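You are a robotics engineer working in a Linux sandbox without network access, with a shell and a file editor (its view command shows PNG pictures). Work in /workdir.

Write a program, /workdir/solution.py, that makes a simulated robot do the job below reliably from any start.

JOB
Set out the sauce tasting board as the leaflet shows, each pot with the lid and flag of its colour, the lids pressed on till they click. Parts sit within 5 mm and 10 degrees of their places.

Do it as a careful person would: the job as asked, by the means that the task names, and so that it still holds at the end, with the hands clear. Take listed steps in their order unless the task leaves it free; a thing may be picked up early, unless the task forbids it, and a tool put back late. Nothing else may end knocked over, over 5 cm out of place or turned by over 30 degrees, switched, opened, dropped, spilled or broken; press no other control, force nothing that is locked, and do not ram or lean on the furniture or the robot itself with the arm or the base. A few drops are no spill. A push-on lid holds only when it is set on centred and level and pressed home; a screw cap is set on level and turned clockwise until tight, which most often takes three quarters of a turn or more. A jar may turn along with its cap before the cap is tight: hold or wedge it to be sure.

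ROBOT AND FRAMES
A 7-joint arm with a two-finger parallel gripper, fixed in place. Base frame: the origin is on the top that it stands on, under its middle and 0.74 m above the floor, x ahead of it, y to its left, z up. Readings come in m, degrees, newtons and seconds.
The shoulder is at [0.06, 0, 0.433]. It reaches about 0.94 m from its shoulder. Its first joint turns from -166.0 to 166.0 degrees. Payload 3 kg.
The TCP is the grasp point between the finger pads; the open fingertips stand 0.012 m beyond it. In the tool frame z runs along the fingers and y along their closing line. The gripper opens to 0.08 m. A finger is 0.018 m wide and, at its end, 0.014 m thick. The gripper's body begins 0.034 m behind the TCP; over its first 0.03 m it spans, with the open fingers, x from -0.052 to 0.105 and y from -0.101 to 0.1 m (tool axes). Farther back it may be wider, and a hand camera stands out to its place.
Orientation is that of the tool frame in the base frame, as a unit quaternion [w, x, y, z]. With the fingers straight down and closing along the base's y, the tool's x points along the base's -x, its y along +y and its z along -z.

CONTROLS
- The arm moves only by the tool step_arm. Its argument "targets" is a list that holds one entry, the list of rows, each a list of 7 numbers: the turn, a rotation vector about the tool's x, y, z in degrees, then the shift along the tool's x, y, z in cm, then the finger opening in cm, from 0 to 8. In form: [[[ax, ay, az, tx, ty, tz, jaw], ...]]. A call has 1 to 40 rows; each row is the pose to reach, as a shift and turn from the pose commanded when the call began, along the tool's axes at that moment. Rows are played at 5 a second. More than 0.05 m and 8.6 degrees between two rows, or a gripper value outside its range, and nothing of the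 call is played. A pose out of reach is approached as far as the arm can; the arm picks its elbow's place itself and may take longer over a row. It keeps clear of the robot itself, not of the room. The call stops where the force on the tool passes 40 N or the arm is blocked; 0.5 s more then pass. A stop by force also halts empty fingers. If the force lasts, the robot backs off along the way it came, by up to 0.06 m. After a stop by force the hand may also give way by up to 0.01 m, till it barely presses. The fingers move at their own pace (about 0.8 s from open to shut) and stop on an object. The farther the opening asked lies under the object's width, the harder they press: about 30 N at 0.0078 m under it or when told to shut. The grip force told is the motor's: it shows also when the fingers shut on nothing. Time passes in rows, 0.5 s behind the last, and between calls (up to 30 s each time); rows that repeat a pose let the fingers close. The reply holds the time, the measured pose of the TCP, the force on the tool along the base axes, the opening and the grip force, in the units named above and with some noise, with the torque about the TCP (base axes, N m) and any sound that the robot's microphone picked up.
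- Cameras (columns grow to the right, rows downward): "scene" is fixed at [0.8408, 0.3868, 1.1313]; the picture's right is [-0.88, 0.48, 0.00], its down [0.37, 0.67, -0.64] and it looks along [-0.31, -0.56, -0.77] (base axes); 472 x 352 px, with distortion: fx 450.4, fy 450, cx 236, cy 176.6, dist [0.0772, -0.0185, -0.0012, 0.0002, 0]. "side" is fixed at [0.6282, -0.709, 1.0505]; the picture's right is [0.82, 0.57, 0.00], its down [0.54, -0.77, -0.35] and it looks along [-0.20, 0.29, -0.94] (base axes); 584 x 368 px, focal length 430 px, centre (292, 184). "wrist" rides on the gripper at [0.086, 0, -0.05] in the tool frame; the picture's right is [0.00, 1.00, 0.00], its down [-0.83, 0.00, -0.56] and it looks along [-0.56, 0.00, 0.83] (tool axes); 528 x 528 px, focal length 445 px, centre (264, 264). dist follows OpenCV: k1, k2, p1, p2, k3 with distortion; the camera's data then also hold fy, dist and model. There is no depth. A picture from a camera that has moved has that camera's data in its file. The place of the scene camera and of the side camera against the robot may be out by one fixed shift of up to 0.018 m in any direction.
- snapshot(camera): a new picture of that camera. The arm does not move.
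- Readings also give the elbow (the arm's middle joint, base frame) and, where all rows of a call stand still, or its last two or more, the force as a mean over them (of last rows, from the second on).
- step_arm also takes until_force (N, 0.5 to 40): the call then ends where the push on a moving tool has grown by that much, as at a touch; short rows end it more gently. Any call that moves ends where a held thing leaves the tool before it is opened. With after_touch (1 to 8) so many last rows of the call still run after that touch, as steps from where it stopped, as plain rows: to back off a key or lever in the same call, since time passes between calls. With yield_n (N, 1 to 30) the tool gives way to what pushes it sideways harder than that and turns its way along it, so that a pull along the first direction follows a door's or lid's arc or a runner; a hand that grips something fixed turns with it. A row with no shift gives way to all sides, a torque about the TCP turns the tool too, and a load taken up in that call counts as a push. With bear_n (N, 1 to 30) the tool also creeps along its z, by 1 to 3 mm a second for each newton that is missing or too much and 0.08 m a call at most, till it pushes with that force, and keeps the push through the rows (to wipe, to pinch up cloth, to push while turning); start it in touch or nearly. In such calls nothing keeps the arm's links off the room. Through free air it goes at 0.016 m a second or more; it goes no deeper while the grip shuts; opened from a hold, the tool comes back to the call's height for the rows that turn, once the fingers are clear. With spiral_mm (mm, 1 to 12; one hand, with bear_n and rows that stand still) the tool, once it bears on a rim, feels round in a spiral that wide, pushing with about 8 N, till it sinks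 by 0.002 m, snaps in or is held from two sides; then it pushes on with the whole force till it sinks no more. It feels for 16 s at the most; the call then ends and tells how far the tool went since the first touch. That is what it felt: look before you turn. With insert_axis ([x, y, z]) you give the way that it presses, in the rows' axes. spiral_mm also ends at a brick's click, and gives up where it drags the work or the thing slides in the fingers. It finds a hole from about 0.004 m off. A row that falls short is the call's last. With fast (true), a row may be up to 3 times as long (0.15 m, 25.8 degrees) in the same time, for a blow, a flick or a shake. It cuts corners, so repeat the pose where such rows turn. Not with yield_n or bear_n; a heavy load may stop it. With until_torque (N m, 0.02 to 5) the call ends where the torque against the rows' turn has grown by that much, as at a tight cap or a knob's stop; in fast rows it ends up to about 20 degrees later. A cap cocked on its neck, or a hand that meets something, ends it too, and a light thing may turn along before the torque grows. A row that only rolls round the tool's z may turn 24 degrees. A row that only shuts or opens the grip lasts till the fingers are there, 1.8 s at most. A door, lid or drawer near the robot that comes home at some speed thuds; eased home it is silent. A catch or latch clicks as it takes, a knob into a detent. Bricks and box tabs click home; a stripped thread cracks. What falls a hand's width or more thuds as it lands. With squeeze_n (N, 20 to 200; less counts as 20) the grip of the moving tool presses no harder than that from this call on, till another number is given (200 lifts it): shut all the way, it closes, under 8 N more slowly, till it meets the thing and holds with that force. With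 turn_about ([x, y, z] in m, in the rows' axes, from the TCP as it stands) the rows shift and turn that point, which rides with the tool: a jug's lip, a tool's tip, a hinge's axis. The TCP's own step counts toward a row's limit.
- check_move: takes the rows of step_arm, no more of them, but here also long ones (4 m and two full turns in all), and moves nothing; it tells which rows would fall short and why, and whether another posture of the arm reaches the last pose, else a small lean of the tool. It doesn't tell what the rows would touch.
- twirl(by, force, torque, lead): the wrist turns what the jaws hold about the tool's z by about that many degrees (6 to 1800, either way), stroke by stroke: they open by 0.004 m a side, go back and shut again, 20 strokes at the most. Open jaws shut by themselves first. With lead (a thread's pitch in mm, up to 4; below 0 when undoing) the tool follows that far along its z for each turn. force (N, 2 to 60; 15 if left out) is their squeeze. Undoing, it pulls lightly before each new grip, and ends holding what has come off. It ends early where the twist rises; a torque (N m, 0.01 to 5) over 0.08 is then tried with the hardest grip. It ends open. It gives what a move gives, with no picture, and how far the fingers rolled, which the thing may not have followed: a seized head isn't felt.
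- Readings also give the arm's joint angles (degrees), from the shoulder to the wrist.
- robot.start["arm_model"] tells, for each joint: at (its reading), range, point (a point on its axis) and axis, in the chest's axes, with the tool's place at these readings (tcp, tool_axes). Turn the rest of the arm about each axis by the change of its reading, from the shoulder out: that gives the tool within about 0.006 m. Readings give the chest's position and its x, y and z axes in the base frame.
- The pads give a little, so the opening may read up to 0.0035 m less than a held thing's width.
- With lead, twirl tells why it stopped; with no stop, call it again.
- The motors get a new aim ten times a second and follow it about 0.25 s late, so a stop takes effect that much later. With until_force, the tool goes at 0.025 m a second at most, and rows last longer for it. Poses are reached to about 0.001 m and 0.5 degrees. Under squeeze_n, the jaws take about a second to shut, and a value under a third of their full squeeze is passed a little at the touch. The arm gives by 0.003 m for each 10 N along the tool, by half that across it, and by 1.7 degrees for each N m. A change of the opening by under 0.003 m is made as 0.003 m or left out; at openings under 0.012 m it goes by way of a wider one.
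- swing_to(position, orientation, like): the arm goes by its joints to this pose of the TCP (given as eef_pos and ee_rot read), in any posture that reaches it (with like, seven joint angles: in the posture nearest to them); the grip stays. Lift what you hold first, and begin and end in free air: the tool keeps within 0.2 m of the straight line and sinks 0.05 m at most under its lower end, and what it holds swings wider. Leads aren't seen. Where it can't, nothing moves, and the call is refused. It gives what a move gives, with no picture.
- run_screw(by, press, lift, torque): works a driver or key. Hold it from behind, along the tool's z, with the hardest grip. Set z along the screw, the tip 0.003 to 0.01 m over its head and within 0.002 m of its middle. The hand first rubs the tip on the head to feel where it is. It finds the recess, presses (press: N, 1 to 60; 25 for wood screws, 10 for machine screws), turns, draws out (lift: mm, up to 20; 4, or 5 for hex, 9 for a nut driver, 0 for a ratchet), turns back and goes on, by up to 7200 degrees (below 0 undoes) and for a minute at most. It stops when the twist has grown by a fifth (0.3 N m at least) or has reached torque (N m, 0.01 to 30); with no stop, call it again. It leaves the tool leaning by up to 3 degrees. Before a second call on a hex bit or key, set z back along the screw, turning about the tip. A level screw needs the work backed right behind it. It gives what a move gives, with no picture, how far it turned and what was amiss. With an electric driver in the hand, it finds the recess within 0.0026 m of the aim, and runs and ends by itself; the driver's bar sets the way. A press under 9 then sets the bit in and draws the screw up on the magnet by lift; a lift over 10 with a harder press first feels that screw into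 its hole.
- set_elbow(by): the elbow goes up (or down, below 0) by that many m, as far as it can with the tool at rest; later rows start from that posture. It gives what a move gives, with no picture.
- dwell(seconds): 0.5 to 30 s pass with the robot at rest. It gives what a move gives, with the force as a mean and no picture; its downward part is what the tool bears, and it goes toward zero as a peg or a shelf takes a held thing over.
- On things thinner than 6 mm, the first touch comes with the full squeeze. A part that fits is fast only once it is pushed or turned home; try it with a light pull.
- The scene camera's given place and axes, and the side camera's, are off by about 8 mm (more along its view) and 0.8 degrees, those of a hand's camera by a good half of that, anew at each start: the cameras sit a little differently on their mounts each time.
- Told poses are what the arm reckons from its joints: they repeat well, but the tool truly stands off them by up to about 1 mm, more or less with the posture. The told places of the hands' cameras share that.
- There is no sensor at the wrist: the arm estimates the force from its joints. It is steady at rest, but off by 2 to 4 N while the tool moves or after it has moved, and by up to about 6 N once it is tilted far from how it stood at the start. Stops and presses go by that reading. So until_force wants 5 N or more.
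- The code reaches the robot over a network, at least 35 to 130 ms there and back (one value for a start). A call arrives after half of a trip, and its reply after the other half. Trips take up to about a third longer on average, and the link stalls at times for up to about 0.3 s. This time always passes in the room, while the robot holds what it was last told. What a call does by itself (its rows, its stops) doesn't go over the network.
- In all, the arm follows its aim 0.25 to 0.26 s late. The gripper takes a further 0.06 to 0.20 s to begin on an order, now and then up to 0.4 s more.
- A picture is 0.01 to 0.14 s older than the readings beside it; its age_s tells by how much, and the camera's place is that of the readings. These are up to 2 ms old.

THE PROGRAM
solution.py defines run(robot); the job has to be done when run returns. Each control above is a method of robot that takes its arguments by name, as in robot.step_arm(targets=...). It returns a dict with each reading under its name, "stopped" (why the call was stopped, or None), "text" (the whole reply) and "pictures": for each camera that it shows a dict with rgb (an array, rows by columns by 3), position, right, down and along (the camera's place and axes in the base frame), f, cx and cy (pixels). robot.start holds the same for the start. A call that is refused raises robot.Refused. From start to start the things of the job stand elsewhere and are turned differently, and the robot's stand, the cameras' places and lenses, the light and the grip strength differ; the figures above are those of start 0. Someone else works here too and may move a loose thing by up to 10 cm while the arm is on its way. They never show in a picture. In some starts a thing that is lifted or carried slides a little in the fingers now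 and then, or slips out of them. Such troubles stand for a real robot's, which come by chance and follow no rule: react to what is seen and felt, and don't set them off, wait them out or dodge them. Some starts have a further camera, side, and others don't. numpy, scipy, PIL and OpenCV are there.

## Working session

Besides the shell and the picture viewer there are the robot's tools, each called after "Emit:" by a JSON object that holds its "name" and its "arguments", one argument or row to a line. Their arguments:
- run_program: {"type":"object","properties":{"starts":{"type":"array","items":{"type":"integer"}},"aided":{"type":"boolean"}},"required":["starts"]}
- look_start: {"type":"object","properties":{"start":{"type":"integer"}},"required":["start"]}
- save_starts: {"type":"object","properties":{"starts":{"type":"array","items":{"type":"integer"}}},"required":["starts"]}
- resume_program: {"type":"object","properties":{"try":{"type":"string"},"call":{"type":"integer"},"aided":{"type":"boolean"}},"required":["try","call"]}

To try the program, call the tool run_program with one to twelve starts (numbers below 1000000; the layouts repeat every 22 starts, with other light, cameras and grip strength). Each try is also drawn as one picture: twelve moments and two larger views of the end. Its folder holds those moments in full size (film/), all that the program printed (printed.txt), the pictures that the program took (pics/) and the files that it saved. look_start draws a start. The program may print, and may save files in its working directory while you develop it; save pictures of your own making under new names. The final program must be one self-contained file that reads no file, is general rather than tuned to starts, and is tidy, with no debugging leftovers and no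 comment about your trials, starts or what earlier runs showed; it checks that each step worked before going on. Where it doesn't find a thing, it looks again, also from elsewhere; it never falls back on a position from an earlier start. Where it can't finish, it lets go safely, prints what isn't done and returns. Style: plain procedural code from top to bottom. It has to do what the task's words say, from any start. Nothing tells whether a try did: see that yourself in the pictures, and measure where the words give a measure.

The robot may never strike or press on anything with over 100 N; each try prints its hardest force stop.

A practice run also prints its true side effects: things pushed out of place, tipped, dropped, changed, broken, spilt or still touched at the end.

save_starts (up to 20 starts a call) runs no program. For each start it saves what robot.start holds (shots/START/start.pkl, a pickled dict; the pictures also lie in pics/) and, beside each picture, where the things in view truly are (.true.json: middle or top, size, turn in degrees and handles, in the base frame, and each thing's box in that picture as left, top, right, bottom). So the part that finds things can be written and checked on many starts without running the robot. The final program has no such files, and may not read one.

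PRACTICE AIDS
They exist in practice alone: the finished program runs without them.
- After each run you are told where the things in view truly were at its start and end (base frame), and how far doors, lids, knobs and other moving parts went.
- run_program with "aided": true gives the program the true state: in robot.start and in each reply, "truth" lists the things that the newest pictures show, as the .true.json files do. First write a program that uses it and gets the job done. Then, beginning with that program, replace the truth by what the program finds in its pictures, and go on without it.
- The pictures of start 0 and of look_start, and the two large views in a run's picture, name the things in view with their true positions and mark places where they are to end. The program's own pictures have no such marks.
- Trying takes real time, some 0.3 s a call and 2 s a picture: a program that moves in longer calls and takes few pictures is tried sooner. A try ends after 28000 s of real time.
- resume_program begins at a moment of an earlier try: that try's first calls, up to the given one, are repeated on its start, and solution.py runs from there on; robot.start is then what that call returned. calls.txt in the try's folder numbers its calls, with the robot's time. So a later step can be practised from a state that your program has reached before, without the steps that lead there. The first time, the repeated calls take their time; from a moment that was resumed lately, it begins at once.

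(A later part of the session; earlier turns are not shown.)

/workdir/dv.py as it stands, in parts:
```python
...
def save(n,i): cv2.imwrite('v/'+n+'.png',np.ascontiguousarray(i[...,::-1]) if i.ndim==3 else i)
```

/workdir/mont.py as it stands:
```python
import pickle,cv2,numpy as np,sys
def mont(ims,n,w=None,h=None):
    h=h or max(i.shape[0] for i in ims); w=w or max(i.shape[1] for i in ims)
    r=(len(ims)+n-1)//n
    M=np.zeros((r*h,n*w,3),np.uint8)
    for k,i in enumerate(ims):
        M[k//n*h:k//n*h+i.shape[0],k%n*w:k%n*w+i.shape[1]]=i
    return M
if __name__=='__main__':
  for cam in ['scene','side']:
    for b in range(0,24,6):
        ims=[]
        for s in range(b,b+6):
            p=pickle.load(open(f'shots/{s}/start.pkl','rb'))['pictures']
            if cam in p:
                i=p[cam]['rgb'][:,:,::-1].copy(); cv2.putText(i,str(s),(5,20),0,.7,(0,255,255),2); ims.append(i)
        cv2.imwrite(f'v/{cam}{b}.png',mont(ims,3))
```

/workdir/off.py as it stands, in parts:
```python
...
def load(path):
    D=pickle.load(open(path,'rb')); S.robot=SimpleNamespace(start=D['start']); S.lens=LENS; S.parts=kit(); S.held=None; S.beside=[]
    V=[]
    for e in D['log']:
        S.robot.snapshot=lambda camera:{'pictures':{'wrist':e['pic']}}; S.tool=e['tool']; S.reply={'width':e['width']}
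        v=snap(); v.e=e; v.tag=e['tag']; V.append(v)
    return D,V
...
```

```bash
cd /workdir && cat src/b_motion.py
```

```text
# ---------------------------------------------------------------- moving

def take_reading(reply):
    w, x, y, z = reply["ee_rot"]
    S.reply = reply
    S.tool = shift(*reply["eef_pos"])
    S.tool[:3, :3] = Rotation.from_quat([x, y, z, w]).as_matrix()
    S.clicked = S.clicked or "snap" in reply["text"] or "click" in reply["text"]


def rows_for(poses):
    steps = [inv(S.aim) @ pose for pose in poses]
    return [[[*map(float, rotvec(step)), *map(float, step[:3, 3] * 100), float(S.jaw * 100)] for step in steps]]


def play(poses, **options):
    """Runs the tool through the poses, one a row. False if it was stopped or fell short."""
    while poses:
        count = 1
        while count < min(40, len(poses)) and norm(rotvec(inv(S.aim) @ poses[count])) < 165:
            count += 1
        take_reading(S.robot.step_arm(targets=rows_for(poses[:count]), **options))
        if S.reply["stopped"] or "out of reach" in S.reply["text"]:
            S.aim = S.tool
            return False
        S.aim, poses = poses[count - 1], poses[count:]
    return True


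def in_rows(corners, pace):
    """Cuts a path into rows of at most pace metres and 8 degrees, eased at both ends."""
    sizes = [max(norm(b[:3, 3] - a[:3, 3]) / pace, norm(rotvec(inv(a) @ b)) / 8, 1e-6)
             for a, b in zip(corners, corners[1:])]
    marks = np.r_[0, np.cumsum(sizes)]
    speeds = np.r_[0.5, np.ones(int(marks[-1])), 0.5]
    rows = []
    for along in np.cumsum(speeds) / speeds.sum() * marks[-1]:
        k = min(np.searchsorted(marks, along) - 1, len(sizes) - 1)
        rows.append(blend(corners[k], corners[k + 1], (along - marks[k]) / sizes[k]))
    return rows


def move(goal, pace=0.02, **options):
    return play(in_rows([S.aim, goal], pace) + [goal], **options)


def set_jaw(opening, **options):
    S.jaw = min(opening, 0.08)
    play([S.aim] * 7, **options)


# ---------------------------------------------------------------- keeping clear

def solid(frame, x0, x1, y0, y1, z0, z1, rounding=0.0):
    """A box whose upright edges may be rounded, up to a cylinder."""
    pose = frame @ shift((x0 + x1) / 2, (y0 + y1) / 2, (z0 + z1) / 2)
    return SimpleNamespace(inverse=inv(pose), half=np.array([x1 - x0, y1 - y0, z1 - z0]) / 2, rounding=rounding)


def drum(frame, radius, z0, z1):
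    return solid(frame, -radius, radius, -radius, radius, z0, z1, radius)


def distance(points, body):
    """From each point to the solid; below zero inside it."""
    x, y, z = (np.abs(apply(body.inverse, points)) - body.half + [body.rounding, body.rounding, 0]).T
    side = np.hypot(np.maximum(x, 0), np.maximum(y, 0)) + np.minimum(np.maximum(x, y), 0) - body.rounding
    return np.maximum(side, z)


def gaps(points, solids):
    """The least distance to each solid; exact only for the near ones."""
    rough = [distance(points[::13], body).min() for body in solids]
    return np.array([gap if gap > 0.06 else distance(points, body).min() for gap, body in zip(rough, solids)])


def part_solids(kind, pose):
    if kind == "flag":
        return [solid(pose, -0.002, 0.002, -0.018, 0.018, 0.055, 0.08), solid(pose, -0.002, 0.002, -0.005, 0.005, 0, 0.055)]
    if kind == "handle":
        return [drum(pose @ BAR, 0.007, -0.052, 0.052), *(drum(pose @ shift(x), 0.004, 0, 0.06) for x in (-0.04, 0.04))]
    drums = {"pot": [(0.0225, 0, 0.02), (0.0255, 0.02, 0.042)], "lid": [(0.029, 0, 0.012)],
             "cup": [(0.021, 0, 0.091), (0.023, 0.03, 0.06)]}
    return [drum(pose, *size) for size in drums[kind]]


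def supports():
    """What parts can rest on: table, mat, board, the racks of flags and handles."""
    return [solid(S.station, -2, 2, -2, 2, -1, 0), solid(S.station, *MAT, -1, MAT_TOP),
            solid(S.board, -0.08, 0.08, -0.17, 0.17, -1, BOARD_TOP),
            solid(S.station, *FLAG_RACK), solid(S.station, *HANDLE_RACK)]


def surroundings():
    """The robot's stand, foot and post, and once they are found, the tray and the leaflet."""
    base = np.eye(4)
    stand = [solid(base, -0.3, 0.15, -0.135, 0.228, 0, 0.103), drum(shift(0.05), 0.085, 0.1, 0.5),
             drum(shift(-0.18, 0.17), 0.06, 0, 1.5)]
    return stand + S.beside


def obstacles(but=None):
    parts = [part for part in S.parts if part.pose is not None and part is not but and part is not S.held]
    return supports() + surroundings() + [body for part in parts for body in part_solids(part.kind, part.pose)]


def skin(*limits, step=0.01):
    """Points on the faces of a box."""
    points = grid(*limits, step)
    return points[((points == points.min(0)) | (points == points.max(0))).any(1)]


PALM = np.vstack([skin(-0.024, 0.024, -0.103, 0.103, -0.033, -0.033), skin(-0.033, 0.033, -0.105, 0.105, -0.1, -0.045),
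                  skin(-0.054, -0.03, -0.023, 0.023, -0.08, -0.038), skin(0.03, 0.107, -0.022, 0.022, -0.075, -0.034),
                  cone(0.09, 0.09, -0.13, -0.16), cone(0.06, 0.06, -0.2, -0.28)])
FINGER = np.vstack([grid(-0.009 - slant / 8, 0.009 + slant / 8, slant / 2, 0.014 + slant, z, z, 0.005)
                    for z in np.linspace(-0.032, 0.012, 10) for slant in [np.interp(z, [-0.03, -0.008], [0.014, 0])]])


def fingers(opening):
    return [(FINGER + [0, opening / 2, 0]) * [1, side, 1] for side in (1, -1)]


def hand(opening):
    return np.vstack([PALM, *fingers(opening)])


def swept(points, poses):
    return np.vstack([apply(pose, points) for pose in poses])


def raised(pose, height):
    """The pose drawn back and up to at least that height."""
    way = unit(UP - pose[:3, 2])
    return shift(*way * max(0, height - pose[2, 3]) / way[2]) @ pose


def route(goal, lowest):
    """Up, across as the joints would go, and down, at the first height that clears everything."""
    points, solids = hand(max(S.jaw, S.reply["width"])), obstacles()
    if S.held:
        points = np.vstack([points, apply(inv(S.grip), FILLING[S.held.kind])])
    best = (-np.inf, None)
    for height in max(lowest, S.aim[2, 3], goal[2, 3]) + np.arange(0, 0.21, 0.025):
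        first, last = raised(S.aim, height), raised(goal, height)
        joints = postures([first, last])[0]
        count = 2 + int(np.abs((joints[1] - joints[0]) / [2.5, 3, 3, 3, 6, 6, 12]).max())
        between = forward(np.linspace(*joints, count))[0][1:-1]
        between[:, 2, 3] = height
        path = [first, *between, last]
        best = max(best, (gaps(swept(points, path), solids).min(), path + [goal]), key=first_item)
        if best[0] > 0.02:
            break
    return best[1]


def swing(goal):
    """Goes by the joints, high over the table, into an easy posture."""
    over = raised(goal, 0.3)
    x, y, z, w = Rotation.from_matrix(over[:3, :3]).as_quat().tolist()
    joints, strain = postures([over])
    move(raised(S.aim, 0.3), 0.04)
    try:
        take_reading(S.robot.swing_to(position=over[:3, 3].tolist(), orientation=[w, x, y, z],
                                      **({"like": joints[0].tolist()} if strain[0] < np.inf else {})))
    except S.robot.Refused:
        return
    S.aim = S.tool


def travel(goal):
    """Takes the tool to a pose in free air. True if it got there."""
    S.aim = S.tool
    unseen = any(part.pose is None for part in S.parts)
    lowest = (0.2 if unseen else 0) if S.held else 0.14
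    path = route(goal, lowest)
    twisted = abs(S.reply["joint angles"][2]) > 45 and not S.held
    if twisted or "fall short" in S.robot.check_move(targets=rows_for(path[:-2:1 + len(path) // 30] + path[-2:]))["text"]:
        swing(goal)
        path = route(goal, lowest)
    return play(in_rows([S.aim] + path, 0.03 if S.held else 0.045) + [goal])
```

```bash
cd /workdir && cat src/c_see.py
```

```text
# ---------------------------------------------------------------- pictures

TONE_MIX = np.array([[0.3, 1.5, 0.0], [0.5, -1.5, 1.5], [0.2, 0.0, -1.5]], np.float32)
HUES = {"red": (1, 6, 0.2, 0.7), "orange": (13, 6.5, 0.25, 0.9), "yellow": (59, 9, 0.2, 0.9), "green": (133, 30, 0.05, 0.4)}


def snap():
    """A picture of the hand camera, with the pose of the tool that took it."""
    picture, tool = S.robot.snapshot(camera="wrist")["pictures"]["wrist"], S.tool.copy()
    axes = np.array([picture["right"], picture["down"], picture["along"]]).T
    tool[:3, :3] = Rotation.from_matrix(axes @ LENS[:3, :3].T).as_matrix()
    rgb = cv2.GaussianBlur(picture["rgb"].astype(np.float32), (0, 0), 0.8)
    return SimpleNamespace(rgb=rgb, tone=np.sqrt(rgb + 4) @ TONE_MIX, tool=tool, width=S.reply["width"], maps={},
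                           f=picture["f"], centre=np.array([picture["cx"], picture["cy"]]) - 0.5)


def look_at(target, heading, slant, away):
    """A picture of the target from the nearest direction that the arm can take, in a list; empty if there is none."""
    tools, costs = [], []
    for swerve in range(-180, 180, 15):
        for tip in (0, -10, 10, -20, 20):
            tool = turn(z=heading + swerve) @ DOWN @ turn(y=34 - slant - tip)
            tools.append(shift(*target - apply(tool @ LENS, UP * away)) @ tool)
            costs.append((swerve / 60) ** 2 + (tip / 20) ** 2)
    costs, solids = 3 * postures(tools)[1] + costs, obstacles()
    S.jaw = S.jaw if S.held else 0.08
    for k in np.argsort(costs):
        if costs[k] < np.inf and gaps(apply(tools[k], hand(0.08)), solids).min() > 0.04:
            travel(tools[k])
            return [snap()]
    return []


def eye(view):
    return (view.tool @ S.lens)[:3, 3]


def project(view, points):
    local = apply(inv(view.tool @ S.lens), points)
    return view.centre + view.f * local[..., :2] / np.maximum(local[..., 2:], 1e-2)


def sample(image, pixels):
    sheet = pixels.reshape(-1, *pixels.shape[-2:]).astype(np.float32, copy=False)
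    values = cv2.remap(image, sheet, None, cv2.INTER_LINEAR, borderMode=cv2.BORDER_REPLICATE)
    return values.reshape(pixels.shape[:-1] + image.shape[2:])


def set_masks(views, hides=lambda view, part: False):
    """Marks where each picture is hidden neither by the fingers nor by the parts that count as hiding."""
    for view in views:
        bodies = [apply(view.tool, finger) for finger in fingers(view.width)]
        for part in S.parts:
            if part.pose is not None and hides(view, part):
                pose = view.tool @ inv(S.grip) if part is S.held else part.pose
                bodies += [apply(pose, body) for body in BODIES[part.kind] + [STICKS] * (part.kind == "cup")]
        mask = np.ones(view.rgb.shape[:2], np.float32)
        for body in bodies:
            cv2.fillConvexPoly(mask, cv2.convexHull(project(view, body).round().astype(np.int32)), 0)
        view.mask = cv2.erode(mask, np.ones((7, 7)), borderValue=0)


def likeness(view, colour):
    """How much each pixel looks like the colour. Glare and clear walls leave the hue in linear light unchanged."""
    if colour not in view.maps:
        level = np.log((cv2.GaussianBlur(view.rgb, (0, 0), 1) + 12) / (S.grey + 12))
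        red, green, blue = np.exp(2.2 * level).transpose(2, 0, 1)
        hue, vivid = np.degrees(np.arctan2(green - blue, red - green)), np.ptp(level, axis=2)
        for name, (middle, spread, pale, full) in HUES.items():
            off = ((hue - middle) / spread) ** 2
            view.maps[name] = np.exp(-off * off) * np.sqrt(np.clip((vivid - pale) / (full - pale), 0, 1))
        view.maps["black"] = np.clip(-1.2 - 3 * level[..., 1], 0, 1) * np.clip(1 + 12 * (level[..., 2] - level[..., 0]), 0, 1)
        view.maps["white"] = np.clip(5 * level[..., 2], 0, 1) * np.clip(2 - 10 * vivid, 0, 1)
    return view.maps[colour]


def agreement(views, colour, points):
    """The mean likeness of points in space over the pictures that show them, if two or more do."""
    total = sum(sample(np.dstack([likeness(view, colour) * view.mask, view.mask]), project(view, points)) for view in views)
    return total[..., 0] / (total[..., 1] + 0.7) * (total[..., 1] > 1.5)


def edge_map(view, blur):
    """Edge strength (up to 1) times cosine and sine of twice the edge's direction."""
    if blur not in view.maps:
        smooth, scale = cv2.GaussianBlur(view.tone, (0, 0), blur), np.hypot(blur, 1) / 8
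        gx, gy = (cv2.Sobel(smooth, cv2.CV_32F, *order, scale=scale) for order in ((1, 0), (0, 1)))
        xx, xy, yy = (gx * gx).sum(2), (gx * gy).sum(2), (gy * gy).sum(2)
        view.maps[blur] = np.dstack([xx - yy, 2 * xy]) / (xx + yy + 0.04)[..., None]
    return view.maps[blur]


def doubled(normals):
    return np.c_[normals[:, 0] ** 2 - normals[:, 1] ** 2, 2 * normals[:, 0] * normals[:, 1]]


# ---------------------------------------------------------------- fitting lines to edges

def loop_lines(corners, spacing):
    """Rows of point and direction along a closed line."""
    sides = np.roll(corners, -1, 0) - corners
    ends = np.cumsum(norm(sides, axis=1))
    count = max(8, int(ends[-1] / spacing))
    along = (np.arange(count) + 0.5) * ends[-1] / count
    k = np.searchsorted(ends, along)
    ways = unit(sides[k])
    return np.hstack([corners[k] + sides[k] - ways * (ends[k] - along)[:, None], ways])


def rectangle(half_x, half_y):
    return np.array([[1, 1, 0], [-1, 1, 0], [-1, -1, 0], [1, -1, 0]]) * [half_x, half_y, 0]


def drawn(view, pose, lines):
    """Where the lines fall in the picture, and their normals there."""
    pixels, ahead = project(view, apply(pose, [lines[:, :3], lines[:, :3] + 1e-4 * lines[:, 3:]]))
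    return pixels, unit(ahead - pixels)[:, ::-1] * [1, -1]


def find_edges(view, pose, lines, reach):
    """For line points with an edge within reach: the point, the edge's pixel, and the normal weighted by its clearness."""
    pixels, normals = drawn(view, pose, lines)
    steps = np.arange(-reach - 2, reach + 2.1, 0.5)
    beside = (normals[:, ::-1] * [1, -1])[:, None, None] * np.array([-2, -0.7, 0.7, 2])[:, None]
    spots = pixels[:, None, None] + normals[:, None, None] * steps[:, None, None] + beside
    profile = sample(view.tone, spots.reshape(len(lines), -1, 2)).reshape(len(lines), -1, 4, 3).mean(2)
    slope = norm(profile[:, 2:] - profile[:, :-2], axis=2)
    before, here, after, steps = slope[:, :-2], slope[:, 1:-1], slope[:, 2:], steps[2:-2]
    clear = here ** 2 / (here ** 2 + 0.02) * ((here >= before) & (here > after))
    best = np.arange(len(lines)), (clear * np.sqrt(here) * np.exp(-(steps / reach) ** 2)).argmax(1)
    fraction = (before - after)[best] / np.minimum((before - 2 * here + after)[best], -1e-6) / 4
    edges = pixels + (steps[best[1]] + np.clip(fraction, -0.25, 0.25))[:, None] * normals
    keep = (sample(view.mask, pixels) > 0.9) & (clear[best] > 0.15)
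    return lines[keep, :3], edges[keep], (normals * clear[best][:, None])[keep]


def misses(views, pose, edges):
    return np.concatenate([((project(view, apply(pose, points)) - pixels) * normals).sum(1)
                           for view, (points, pixels, normals) in zip(views, edges)])


def settle(model, views, pose, pivot, slack, reaches=(5, 4, 3, 2, 1.5)):
    """Pulls the lines that model(view, pose) gives onto edges, moving about the pivot by some slack (mm, degrees)."""
    values, stiff, start = np.zeros(6), 1 / np.array(slack, float) ** 2, inv(pivot) @ pose
    for reach in reaches:
        edges = [find_edges(view, pose, model(view, pose), reach) for view in views]
        for _ in range(2):
            left, *moved = (misses(views, pivot @ nudge(values + step) @ start, edges) for step in np.eye(7, 6, -1) * 0.01)
            slope, trust = (np.array(moved) - left) / 0.01, 0.5 / (1 + (3 * left / reach) ** 2)
            values -= np.linalg.solve(slope * trust @ slope.T + np.diag(stiff), slope * trust @ left + stiff * values)
        pose = pivot @ nudge(values) @ start
    return pose


def on_edges(model, views, pose):
    """From 0 to 1: how much of the model's visible lines lies on edges."""
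    total, count = 0, 15
    for view in views:
        pixels, normals = drawn(view, pose, model(view, pose))
        seen = sample(view.mask, pixels)
        total += (sample(edge_map(view, 1.0), pixels) * doubled(normals)).sum(1) @ seen
        count += seen.sum()
    return total / count


def best_slide(view, pose, lines, slides):
    """The pose after the slide that lays most of the lines on edges, and how many points then match."""
    seen = sample(edge_map(view, 1.5) * view.mask[..., None], project(view, apply(pose, lines[:, :3]) + slides[:, None]))
    match = (seen * doubled(drawn(view, pose, lines)[1])).sum((1, 2))
    return shift(*slides[match.argmax()]) @ pose, match.max()


def best_overlay(chart, cell, pattern, headings):
    """Lays pattern(turn) = (points, values) over a map, x down its rows; the best match and its pose from the corner."""
    best = (0, None)
    for heading in headings:
        points, values = pattern(turn(z=heading))
        cells = (points[:, :2] / cell).round().astype(int)
        stencil = np.zeros((*np.ptp(cells, axis=0) + 1, *chart.shape[2:]), np.float32)
        np.add.at(stencil, tuple((cells - cells.min(0)).T), values)
        _, match, _, at = cv2.minMaxLoc(cv2.matchTemplate(chart, stencil, cv2.TM_CCORR))
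        best = max(best, (match, shift(*(at[::-1] - cells.min(0)) * cell) @ turn(z=heading)), key=first_item)
    return best


def sheet_of(corner, rows, columns, cell, z):
    """The points of a map that starts at the corner's pose."""
    x, y = np.indices((rows, columns)) * cell
    return apply(corner, np.dstack([x, y, np.full_like(x, z)]))


# ---------------------------------------------------------------- the board and the leaflet

BOARD_LINES = np.vstack(
    [loop_lines(rectangle(0.08, 0.17), 0.005)]
    + [loop_lines(ring(0.0222) + [POT_ROW, y, 0], 0.003) for y in COLUMN.values()]
    + [loop_lines(rectangle(0.0022, 0.0053) + [FLAG_ROW, y, 0], 0.0015) for y in COLUMN.values()]
    + [loop_lines(ring(0.02) + [CUP_ROW, y, 0], 0.003) for y in CUP_COLUMN.values()]
    + [loop_lines(ring(0.0043) + [x, y, 0], 0.0015) for y in HANDLE_COLUMN for x in (-0.04, 0.04)]
) + [0, 0, BOARD_TOP, 0, 0, 0]


def board_model(view, pose):
    return BOARD_LINES


def spot_board(centre):
    """Looks down on a spot and searches the picture for the board's pattern of wells."""
    views = look_at(centre, np.degrees(np.arctan2(centre[1], centre[0])), 8, 0.62)
    set_masks(views, lambda view, part: part is S.held)
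    for view in views:
        corner = shift(*centre[:2] - 0.51)
        pixels = project(view, sheet_of(corner, 341, 341, 0.003, BOARD_TOP))
        edges = edge_map(SimpleNamespace(tone=sample(view.tone, pixels), maps={}), 0.8) * sample(view.mask, pixels)[..., None]
        match, pose = best_overlay(edges / len(BOARD_LINES), 0.003, lambda spin: (
            apply(spin, BOARD_LINES[:, :3]), -doubled(apply(spin, BOARD_LINES[:, 3:])[:, 1::-1])), range(0, 360, 2))
        if pose is not None:
            return match, corner @ pose
    return 0, None


def calibrate(views):
    """Fits the camera's seat on the hand and the board's pose to pictures from several sides."""
    set_masks(views)
    slid = [best_slide(view, S.board, BOARD_LINES[::3], grid(-0.03, 0.03, -0.03, 0.03, -0.012, 0.012, 0.003)) for view in views]
    views = [view for view, (_, match) in zip(views, slid) if match > 40]
    guesses = [pose for pose, match in slid if match > 40]
    board, values = S.board, np.zeros(10)
    if len(views) < 3:
        return False

    def errors(values):
        S.lens = LENS @ nudge(values)
        S.board = board @ nudge([*values[6:9], 0, 0, values[9]])
        return np.r_[misses(views, S.board, edges), values[:3] * 0.03, values[3:6] * 0.3, np.full(100, 0.4 * values[8])]

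    for reach in (5, 4, 2, 1.5):
        edges = [find_edges(view, guess, BOARD_LINES, reach) for view, guess in zip(views, guesses)]
        values = least_squares(errors, values, loss="soft_l1", f_scale=reach / 5).x
        errors(values)
        guesses = [S.board] * len(views)
    return on_edges(board_model, views, S.board) > 0.5


def see_board(views, pivot):
    """The board's pose as these pictures show it, or None if it is not about where it was."""
    set_masks(views, lambda view, part: True)
    slid = max((best_slide(view, S.board, BOARD_LINES[::2], grid(-0.009, 0.009, -0.009, 0.009, 0, 0, 0.001))[::-1]
                for view in views), key=first_item)[1]
    poses = [settle(board_model, views, pose, pivot, [3, 3, 1.5, 0.1, 0.1, 1], (7, 5, 3, 2, 1.5)) for pose in (S.board, slid)]
    match, pose = max(((on_edges(board_model, views, pose), pose) for pose in poses), key=first_item)
    return pose if match > 0.35 else None


def leaflet_solid(views):
    """The room that the leaning leaflet takes up; if it is not seen, all of the table behind the mat."""
    set_masks(views)
    corner = S.station @ shift(-0.5, -0.7)
    white = agreement(views, "white", sheet_of(corner, 125, 350, 0.004, 0.005))
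    points = grid(-0.02, 0.02, -0.23, 0.23, 0, 0, 0.004)
    signs = np.where((points[:, 0] < 0) & (np.abs(points[:, 1]) < 0.21), 2, -2) / len(points)
    match, foot = best_overlay(white, 0.004, lambda spin: (apply(spin, points), signs), range(-40, 41))
    if match < 0.25:
        return solid(S.station, -0.5, -0.16, -0.3, 0.3, 0, 0.27)
    return solid(corner @ foot @ turn(y=-30), -0.15, 0.006, -0.218, 0.218, -0.01, 0.31)
```

```bash
cd /workdir && cat src/d_parts.py; cat off.py t5.py tr.py dv.py sheet.py
```

```text
# ---------------------------------------------------------------- finding the parts

LEAST_FIT = {"pot": 0.33, "lid": 0.62, "cup": 0.5, "flag": 0.5, "handle": 0.42}


def outline(view, kind, pose, spacing=0.003, floor=-1.0):
    """The part's visible outline and rims in its own frame, less what is sunk under the floor."""
    seen_from = apply(inv(pose), eye(view))[2]
    bodies = BODIES[kind] + [rim for rim in TOP_RINGS.get(kind, []) if seen_from > rim[0, 2]]
    bodies += [rim for rim in FOOT_RINGS.get(kind, []) if seen_from < 0]
    hulls = [cv2.convexHull(project(view, apply(pose, body)).astype(np.float32), returnPoints=False) for body in bodies]
    main, *others = [loop_lines(body[hull[:, 0]], spacing) for body, hull in zip(bodies, hulls)]
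    if kind not in ROUND:
        pixels, normals = drawn(view, pose, main)
        others = [lines[(drawn(view, pose, lines)[0] @ normals.T - (pixels * normals).sum(1)).max(1) > 1.5] for lines in others]
    lines = np.vstack([main, *others])
    heights = apply(pose, lines[:, :3])[:, 2]
    return lines[heights >= min(floor, np.median(heights))]


def part_model(kind, pose=None):
    """A model for settle. Given a pose, it leaves out what a well, slot or rack hides there."""
    floor = -1.0
    if pose is not None and tilt(pose) < 15:
        floor = max([-1.0] + [2 * body.half[2] - 1 for body in supports()[2:] if distance(pose[:3, 3], body) < -0.004])
    return lambda view, at: outline(view, kind, at, 0.0025, floor)


def showing(views, point):
    """The pictures that show the point, the nearest first."""
    views = [view for view in views if sample(view.mask, project(view, point + ring(0.015, 0, 6))).mean() > 0.45]
    return sorted(views, key=lambda view: norm(eye(view) - point))


def rough_poses(part, views, poses, slides, step):
    """Slides each pose to where edges and colour fit its outline best, but not into the table; the best first."""
    centre = heart(part.kind, poses[0])
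    match = np.array([-9.0 * (apply(pose, FILLING[part.kind])[:, 2].min() + slides[:, 2] < -0.008) for pose in poses])
    for view in views:
        moves = (project(view, centre + slides) - project(view, centre)).astype(np.float32)[:, None]
        blur = max(1.0, round(0.5 * step * view.f / norm(centre - eye(view))))
        like = cv2.GaussianBlur(likeness(view, part.colour), (0, 0), 1.5 * blur)
        borders = [cv2.Sobel(like, cv2.CV_32F, *order, scale=-0.4 * blur) for order in ((1, 0), (0, 1))]
        cues = np.dstack([edge_map(view, blur), *borders]) * view.mask[..., None]
        for k, pose in enumerate(poses):
            pixels, normals = drawn(view, pose, outline(view, part.kind, pose, 0.007))
            seen = sample(cues, pixels.astype(np.float32) + moves).reshape(len(slides), -1)
            match[k] += seen @ np.c_[doubled(normals), normals].astype(np.float32).ravel() / len(pixels)
    return [shift(*slides[match[k].argmax()]) @ poses[k] for k in np.argsort(-match.max(1))]


def fitness(part, views, pose):
    """How far the fit at this pose exceeds the least that is believed: by edges, colour and resting on something."""
    core = apply(pose, (UP * HEART[part.kind] + FILLING[part.kind][:3 * len(BODIES[part.kind][0])]) / 2)
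    colour = np.mean([sample(likeness(view, part.colour), project(view, core)).mean() for view in views])
    table, mat, *others = gaps(apply(pose, FILLING[part.kind]), obstacles(but=part))
    resting = min(table, mat) > -0.006 and min(table, mat, *others) < 0.006
    return on_edges(part_model(part.kind, pose), views, pose) * min(1, colour / 0.12) * resting - LEAST_FIT[part.kind]


def fit(part, views, poses, reach):
    """The fitness of the best pose near any of the given ones, and that pose."""
    centre = heart(part.kind, poses[0])
    set_masks(views, lambda view, other: other is not part and (
        other is S.held or norm(heart(other.kind, other.pose) - eye(view)) < norm(centre - eye(view))))
    views, best = showing(views, centre)[:6], (-1, None)
    slides = grid(-reach, reach, -reach, reach, -reach, reach, 0.00301)
    if len(views) < 2:
        return best
    for pose in rough_poses(part, views[:4], poses, slides[norm(slides, axis=1) < 1.1 * reach], 0.003)[:5]:
        slack = [5, 5, 5, 15, 15, 0.1 if part.kind in ROUND else 15]
        pose = settle(part_model(part.kind, pose), views, pose, pose @ shift(z=HEART[part.kind]), slack)
        best = max(best, (fitness(part, views, pose), pose), key=first_item)
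    return best


def attitudes(kind):
    """Ways that a part may stand or lie, about 20 degrees apart."""
    return [turn(z=heading) @ turn(y=lean) @ turn(z=roll) for lean in range(0, 181, 18)
            for heading in np.linspace(0, 360, 1 + int(19 * np.sin(np.radians(lean))), endpoint=False)
            for roll in ([0] if kind in ROUND else range(0, 180, 30))]


def colour_spots(views, colour):
    """Places where the pictures agree on a colour, the clearest first."""
    set_masks(views)
    space = np.array([sheet_of(S.station @ shift(-0.32, -0.66), 125, 265, 0.005, z) for z in np.arange(0.002, 0.11, 0.006)])
    agreed = ndimage.gaussian_filter(agreement(views, colour, space) ** 2, 1.5)
    peaks = (agreed == ndimage.maximum_filter(agreed, 7)) & (agreed > 0.01)
    return space[peaks][np.argsort(-agreed[peaks])]


def believe(part, pose):
    """Notes a part's pose: resting on what is just under it, and if round, rolled so that its y is level."""
    near = [gap for gap in gaps(apply(pose, FILLING[part.kind]), supports()) if abs(gap) < 0.003]
    pose = shift(z=-min(near, default=0)) @ pose
    if tilt(pose) < 3:
        pose = shift(*heart(part.kind, pose)) @ stood_up(pose) @ shift(z=-HEART[part.kind])
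    elif part.kind in ROUND:
        pose = pose @ turn(z=np.degrees(np.arctan2(pose[2, 1], pose[2, 0])))
    part.pose, part.last_seen = pose, heart(part.kind, pose)


def find_by_colour(part, views, spots, turns):
    """Tries the part at the spots that nothing known accounts for."""
    known = obstacles()[len(supports()):]
    best = (0, None)
    for spot in [spot for spot in spots if gaps(spot[None], known).min() > 0.004][:7]:
        poses = [shift(*spot) @ spin @ shift(z=-HEART[part.kind]) for spin in turns]
        best = max(best, fit(part, views, poses, 0.036 if part.kind == "handle" and len(turns) == 1 else 0.018), key=first_item)
        if best[0] > 0.2:
            break
    if best[1] is not None:
        believe(part, best[1])


def find_parts(views):
    """Brings what is known of the parts up to date with pictures from several sides."""
    for part in S.parts[::-1]:
        set_masks(views)
        covered = part.kind == "pot" and in_place(partner(part, "lid"))
        if part.pose is not None and not covered and len(showing(views, heart(part.kind, part.pose))) > 2:
            score, pose = fit(part, views, [part.pose], 0.006)
            part.pose = None
            if score > 0:
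                believe(part, pose)
    lost = sorted((part for part in S.parts if part.pose is None), key=lambda part: "flag handle lid cup pot".index(part.kind))
    spots = {colour: colour_spots(views, colour) for colour in {part.colour for part in lost}}
    for part in lost:
        find_by_colour(part, views, spots[part.colour], attitudes(part.kind) if part.kind in ROUND else [stood_up(S.station)])
    for part in lost:
        if part.pose is None and part.kind not in ROUND:
            find_by_colour(part, views, spots[part.colour], attitudes(part.kind))


def in_place(part):
    if part.pose is None:
        return False
    off = inv(S.board @ part.place) @ part.pose
    twist = 0 if part.kind in ROUND else np.degrees(np.arcsin(min(1, abs(off[1, 0]))))
    return norm(apply(off, FILLING[part.kind].mean(0)) - FILLING[part.kind].mean(0)) < 0.005 and max(tilt(off), twist) < 9


def survey_views():
    """Pictures of the whole mat and the table around it, from three sides."""
    views, heading = [], rotvec(S.station)[2]
    for side, slant, stops in ((-100, 25, (-0.3, 0, 0.28)), (0, 12, (0.28, 0, -0.3)), (100, 25, (-0.3, 0, 0.28))):
        for y in stops:
            views += look_at(apply(S.station, [0.05, y, 0.02]), heading + side, slant + 8 * (y == 0), 0.48 if y else 0.42)
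    return views


def views_around(point):
    heading = np.degrees(np.arctan2(point[1], point[0]))
    return [view for side, slant in ((-100, 25), (0, 15), (100, 25)) for view in look_at(point, heading + side, slant, 0.36)]


import os; os.environ['OMP_NUM_THREADS']='1'; os.environ['OPENBLAS_NUM_THREADS']='1'
import pickle,time,sys,glob
from dv import mont,save
for f in sorted(glob.glob('src/[a-y]_*.py')): exec(compile(open(f).read(),f,'exec'))
np.set_printoptions(suppress=True,linewidth=170,precision=2)
def load(path):
    D=pickle.load(open(path,'rb')); S.robot=SimpleNamespace(start=D['start']); S.lens=LENS; S.parts=kit(); S.held=None; S.beside=[]
    V=[]
    for e in D['log']:
        S.robot.snapshot=lambda camera:{'pictures':{'wrist':e['pic']}}; S.tool=e['tool']; S.reply={'width':e['width']}
        v=snap(); v.e=e; v.tag=e['tag']; V.append(v)
    return D,V
SV=(0,1,2,4,5,6,7,8,9,10,11,12)
NAMES={'maple':'yellow','ginger':'orange','chilli':'red','herb':'green','celery':'green','carrot':'orange','board':'black'}
def kc(n): w=n.split(); return w[-1],NAMES.get(w[0],w[0])
MID={'pot':.021,'lid':.006,'cup':.0455,'flag':.04,'handle':.0355}
def draw(v,kind,pose,size=None,W=400,gain=1):
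    px,n=drawn(v,pose,BOARD_LINES if kind=='board' else outline(v,kind,pose,0.003)); px=px[(abs(px-264)<270).all(1)]
    if len(px)==0: px=np.array([[0,0],[528,528.]])
    c=(px.min(0)+px.max(0))/2; size=size or int(np.ptp(px,axis=0).max()+40); z=W/size
    i=cv2.warpAffine(np.clip(v.rgb*gain,0,255).astype(np.uint8),np.array([[z,0,W/2-z*c[0]],[0,z,W/2-z*c[1]]]),(W,W),flags=cv2.INTER_CUBIC)
    for p in (px-c)*z+W/2: cv2.circle(i,tuple(np.clip(p,-999,999).round().astype(int).tolist()),1,(0,255,255),-1)
    return i
exec(open('off.py').read())
fit0=fit
def fit(part,*a):
    t=time.time(); r=fit0(part,*a); os.environ.get('V') and print(part.colour,part.kind,len(a[1]),heart(part.kind,a[1][0])*1000,round(r[0],2),round(time.time()-t,1)); part.log=getattr(part,'log','')+f' {r[0]:.2f}'; return r
for s in map(int,sys.argv[1:]):
    D,V=load(f'runs/007_start{s}/log.pkl'); V=V[:10]; t0=time.time()
    c=V[0].tool@LENS; look_at=lambda *a:V[:1]
    m,S.board=spot_board(c[:3,3]-c[:3,2]*c[2,3]/c[2,2]); ok=calibrate(V); assert ok,m; S.station=shift(z=-S.board[2,3])@S.board
    P=apply(S.board,grid(.09,.14,-.37,.37,.01,.01,.01)); S.grey=np.median(np.vstack([sample(v.rgb,project(v,P))[sample(v.mask,project(v,P))>.9] for v in V]),0)
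    L=leaflet_solid(V); S.beside=[solid(S.station,*TRAY),solid(S.station,*TRAY_FOOD),L]; f=inv(S.station)@inv(L.inverse)@shift(.072,0,-.15)@turn(y=30)
    t1=time.time(); find_parts(V)
    print(s,f'{m:.2f}',ok,S.board[:3,3]*1000,'leaf',f[:3,3]*1000,rotvec(f)[2].round(1),f'{t1-t0:.1f}s {time.time()-t1:.1f}s')
    T={(t['name'],round(t['centre'][1]*30),round(t['centre'][0]*30)):t for v in V for t in v.e['truth']}
    o=[]
    for p in S.parts:
        if p.pose is None: print('   MISSING',p.colour,p.kind,p.log); continue
        m=apply(p.pose,UP*MID[p.kind]); t=min((t for t in T.values() if kc(t['name'])==(p.kind,p.colour)),key=lambda t:norm(t['centre']-m)); d=(m-t['centre'])*1000
        if norm(d)>2.5 or abs(tilt(p.pose)-t['tilt'])>4: print('   BAD',p.colour,p.kind,d,round(tilt(p.pose)),t['tilt'],p.log)
        else: o.append(p.colour[0]+p.kind[0].upper()+p.log)
    print('  ',' '.join(o).replace('0.','.'))
    pickle.dump({k:v for k,v in vars(S).items() if k!='robot'},open(f'v/state{s}.pkl','wb'))
import json,glob
def truth(s):
    T={}
    for f in glob.glob(f'shots/{s}/pics/*.true.json'):
        for t in json.load(open(f))['things']:
            T[(t['name'],tuple(t.get('centre',t.get('top',[0]))))]=t
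    return [T[k] for k in sorted(T)]
if __name__=='__main__':
  names=set()
  for s in range(26):
    T=truth(s); names|={t['name'] for t in T}
    print(s,len(T),' '.join(f"{t['name'][:3]}{t['name'].split()[-1][0].upper()}({t['centre'][0]*100:.0f},{t['centre'][1]*100:.0f}){'t%d'%t['tilt'] if t['tilt'] else ''}" for t in sorted(T,key=lambda t:t['name'].split()[-1]) if 'flag' not in t['name'] or 'red' in t['name']))
  print(names)
import numpy as np, cv2, pickle, glob
from mont import mont
from scipy.spatial.transform import Rotation as Rot
np.set_printoptions(suppress=True,linewidth=160,precision=4)
def cam(p): return np.array(p['position']),np.array([p['right'],p['down'],p['along']]).T
def proj(p,X):
    c,R=cam(p); Y=(X-c)@R
    return np.stack([p['cx']+p['f']*Y[...,0]/Y[...,2],p['cy']+p['f']*Y[...,1]/Y[...,2]],-1)
def rect(p,x0,x1,y0,y1,z,res):
    Y,X=np.meshgrid(np.arange(y0,y1,res),np.arange(x0,x1,res))
    uv=proj(p,np.stack([X,Y,X*0+z],-1)).astype(np.float32)
    return cv2.remap(p['rgb'],uv[...,0],uv[...,1],cv2.INTER_CUBIC)
def save(n,i): cv2.imwrite('v/'+n+'.png',np.ascontiguousarray(i[...,::-1]) if i.ndim==3 else i)
import sys,glob,cv2
from mont import mont
d=sys.argv[1]; a=int(sys.argv[2]); b=int(sys.argv[3]); n=int(sys.argv[4]) if len(sys.argv)>4 else 3
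sc=float(sys.argv[5]) if len(sys.argv)>5 else 1
fs=sorted(glob.glob(f'runs/{d}*/pics/*wrist.png'))[a:b]
ims=[]
for f in fs:
    i=cv2.imread(f); i=cv2.resize(i,None,fx=sc,fy=sc,interpolation=cv2.INTER_AREA); cv2.putText(i,f.split('/')[-1][:3],(5,20),0,.6,(0,255,255),2); ims.append(i)
cv2.imwrite('v/s.png',mont(ims,n))
```

```bash
cd /workdir && cat o1.txt o2.txt; nproc; free -g
```

```text
0 0.75 True [ 275.67 -359.64   -0.38] leaf [-144.  -48.   -0.] 5.0 2.5s 22.6s
   BAD green pot [ 2.77 -0.69 -3.21] 8 0  0.36
   MISSING green cup  -0.50 -1.00 -0.50 -0.14 -0.44
   BAD orange cup [-106.14  387.81   39.9 ] 110 0  -1.00 -0.50 -0.15 0.04 -0.13 -0.17 -0.50
   yP .35 oP -1.00 .37 rP -1.00 .21 yL .34 oL .31 rL .31 gL -.02 .30 yF -.50 -.50 .26 oF -.50 -.51 -.50 .28 rF -.50 -.50 .26 gF -.50 -.50 -.50 .25 bH .33 bH .37
1 0.83 True [ 274.6  -360.49   -0.07] leaf [-160.  -12.    0.] -7.0 2.4s 24.6s
   BAD red pot [-7.41  1.47  2.99] 34 20  0.28
   MISSING orange cup  -1.00 -0.50 -0.21 -0.04 -0.13 -0.50 -0.50
   yP .12 -.33 -.33 -.27 oP -1.00 .48 gP .34 yL .35 oL .32 rL -.26 .32 gL -.06 .30 yF -.50 .26 oF -.50 -.50 -.50 .28 rF -.50 -.50 .30 gF -.50 -.50 -.50 .26 gC -.50 .24 bH -.42 .36 bH -.42 .37
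2 0.80 True [ 275.37 -359.74   -0.14] leaf [-132.  -12.    0.] -1.0 2.3s 16.4s
   BAD yellow pot [ 4.3   0.6  -1.56] 5 0  0.31
   BAD red pot [-8.4  -1.15  4.52] 38 24  0.20
   BAD orange cup [ 0.51 -0.27 -3.57] 0 0  -0.50 0.23
   oP .47 gP -1.00 .32 yL .34 oL .32 rL -.17 .33 gL .30 yF -.50 -.50 .24 oF -.50 -.50 -.50 -.50 .26 rF -.50 -.50 .27 gF -.50 -.50 -.50 .25 gC -1.00 -.50 .24 bH .37 bH .35
4 0.77 True [ 324.88 -359.31   -0.54] leaf [-168.  -40.    0.] -3.0 2.4s 24.4s
   BAD red pot [ 2.04 -0.49 -1.46] 22 21  0.16 -0.33
   BAD orange cup [-0.65  0.27 -2.51] 85 86  -1.00 0.08 -0.31 0.15 -0.27 -0.50 -0.10
   yP .33 oP -1.00 .39 gP .18 -.25 yL .34 oL .30 rL -.62 .33 gL .28 yF -.50 -.50 .23 oF -.50 -.50 -.50 -.50 .25 rF -.60 -.50 .26 gF -.50 -.50 -.50 .22 gC -.16 .23 bH -.42 .35 bH -.42 .35
5 0.72 True [ 275.09 -360.35   -0.62] leaf [-148.   -0.    0.] 7.0 2.5s 17.2s
   BAD green pot [ 1.7  -0.47 -4.05] 0 0  0.35
   yP .31 oP -1.00 .32 rP -1.00 .34 yL .35 oL .33 rL .30 gL -.23 .30 yF -.50 -.50 .27 oF -.50 -.50 -.50 .27 rF -.50 -.50 .25 gF -.50 -.50 -.50 .26 gC -.50 -1.00 .25 oC -1.00 .35 bH -.42 -.42 .38 bH -.42 -.42 .36
6 0.79 True [ 274.47 -359.8     0.19] leaf [-168.  -36.    0.] -4.0 2.3s 20.7s
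   BAD yellow pot [-6.38  0.94  0.04] 33 19  0.28
   BAD red pot [-9.12 -0.08  4.59] 38 24  0.25
   MISSING orange cup  -1.00 -0.50 -0.19 -0.50 -0.02 -0.29 -0.10
   oP -1.00 .35 gP .34 yL .34 oL .31 rL .34 gL -.02 .32 yF -.50 -.50 .27 oF -.50 -.50 -.50 .27 rF -.50 -.50 .29 gF -.50 -.50 -.50 .27 gC -.50 -1.00 .28 bH .34 bH .38
7 0.80 True [ 274.27 -360.18   -0.26] leaf [-152.  -12.    0.] -8.0 2.5s 25.9s
   MISSING yellow pot  -0.33 -0.33 -0.33
   BAD orange pot [-5.22  3.28 -1.68] 33 21  0.23
   BAD red pot [-35.51 763.92  31.58] 141 0  -1.00 -0.33 -0.33 0.03 -0.05 -0.33 -1.00
   BAD green cup [-2.47 -1.39  2.34] 84 86  -1.00 -0.50 0.15 -0.50 -0.50
   gP -1.00 .36 yL .34 oL .32 rL .27 gL .31 yF -.50 -.50 .26 oF -.50 -.50 -.50 .26 rF -.50 -.50 .27 gF -.50 -.50 -.50 .25 oC -.13 .30 bH .34 bH .36
8 0.84 True [410.02 325.03  -0.59] leaf [-148.    0.    0.] -3.0 2.5s 23.1s
   yP .38 oP -1.00 .37 rP .40 gP .34 yL .34 oL .32 rL -.14 .33 gL -.05 .31 yF -.50 -.50 .25 oF -.50 -.50 -.50 .27 rF -.50 -.50 .29 gF -.50 -.50 -.50 -.50 .25 gC -.50 -1.00 .26 oC -1.00 -.50 .13 -.15 -.50 -.03 -.50 bH .34 bH -.42 .36
9 0.79 True [ 274.95 -360.41    0.1 ] leaf [-148.  -44.    0.] -2.0 2.4s 27.6s
   BAD green pot [-2.58  3.66 -3.52] 35 25  -1.00 0.19 -0.10 -0.33 -0.33
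   MISSING orange cup  -1.00 -0.50 -0.50 -0.04 -0.50 -0.30 -0.34
   yP .37 oP -1.00 .41 rP -1.00 .39 yL .34 oL .32 rL .30 gL .30 yF -.50 -.50 .26 oF -.50 -.50 -.50 .27 rF -.50 -.50 .29 gF -.50 -.50 -.50 .25 gC -1.00 -.50 .18 -.32 -.50 -.50 bH .35 bH .37
10 0.80 True [ 274.73 -359.67   -0.33] leaf [-172.  -44.   -0.] -5.0 2.3s 17.6s
   BAD green pot [-204.56  557.     72.34] 72 81  0.12 0.13 -0.27
   BAD orange cup [ 0.02 -0.21  5.25] 0 0  -1.00 -0.03 0.20
   yP .36 oP -1.00 .36 rP .36 yL .34 oL .32 rL -.10 .30 gL .29 yF -.50 -.50 .26 oF -.50 -.50 -.50 -.50 -.50 .27 rF -.50 -.50 .25 gF -.50 -.50 .25 gC .24 bH .36 bH .37
11 0.72 True [449.76 -59.3   -0.87] leaf [-152.   -8.   -0.] -3.0 2.3s 29.1s
   BAD orange pot [-247.46  384.73   19.41] 74 81  0.01 -0.33 -0.01 -0.33 0.10 0.04 -0.18
   yP .39 rP .19 -1.00 .10 -.15 -.33 -1.00 gP -1.00 .22 yL .34 oL .32 rL -.23 .31 gL .29 yF -.50 -.50 .25 oF -.50 -.50 .27 rF -.50 -.50 .25 gF -.50 -.50 -.50 .23 gC -1.00 -.50 .24 oC .33 bH .34 bH .35
12 0.78 True [ 274.41 -360.83   -0.23] leaf [-132.  -20.   -0.] -0.0 2.3s 22.5s
   BAD orange pot [-5.2   1.64  8.82] 151 83  -1.00 0.07 -0.05 0.01 -0.33 -0.33 -0.33
   BAD orange cup [-0.39  0.28  5.12] 0 0  -1.00 -0.25 0.26
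   yP .38 rP -1.00 .35 gP -1.00 .21 yL .34 oL .33 rL .31 gL .29 yF -.50 -.50 .27 oF -.50 -.50 -.50 .26 rF -.50 -.50 .30 gF -.50 -.50 -.50 .25 gC -1.00 -.50 .27 bH .38 bH -.42 .36
2
               total        used        free      shared  buff/cache   available
Mem:               3           0           3           0           0           3
Swap:              0           0           0
```

View /workdir/start0/pics/000_scene.png

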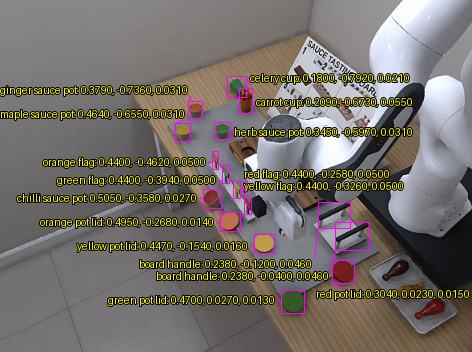

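```bash
cd /workdir && python3 sheet.py 007_start1/ 0 12 4 0.75
```

```text
Traceback (most recent call last):
  File "/workdir/sheet.py", line 9, in <module>
    cv2.imwrite('v/s.png',mont(ims,n))
                          ~~~~^^^^^^^
  File "/workdir/mont.py", line 3, in mont
    h=h or max(i.shape[0] for i in ims); w=w or max(i.shape[1] for i in ims)
           ~~~^^^^^^^^^^^^^^^^^^^^^^^^^
ValueError: max() iterable argument is empty
```

View /workdir/v/s.png

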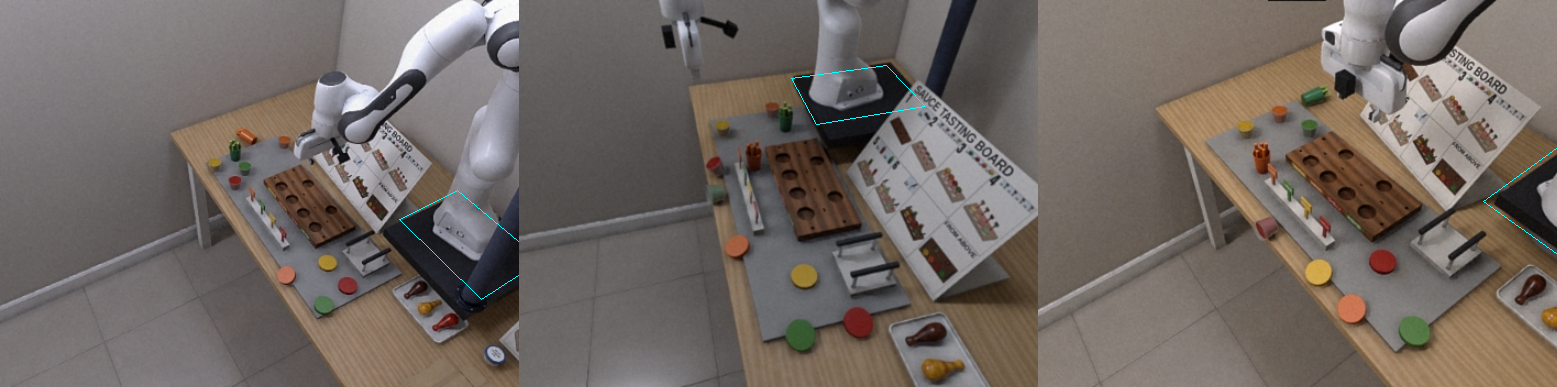

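```bash
cd /workdir && cat > t9.py <<'E'
exec(open('off.py').read())
s=int(sys.argv[1]); D,V=load(f'runs/007_start{s}/log.pkl')
save('s',mont([cv2.resize(v.e['pic']['rgb'],None,fx=.74,fy=.74,interpolation=cv2.INTER_AREA) for v in V[:12]],4))
E
python3 t9.py 7
```

```text
(no output)
```

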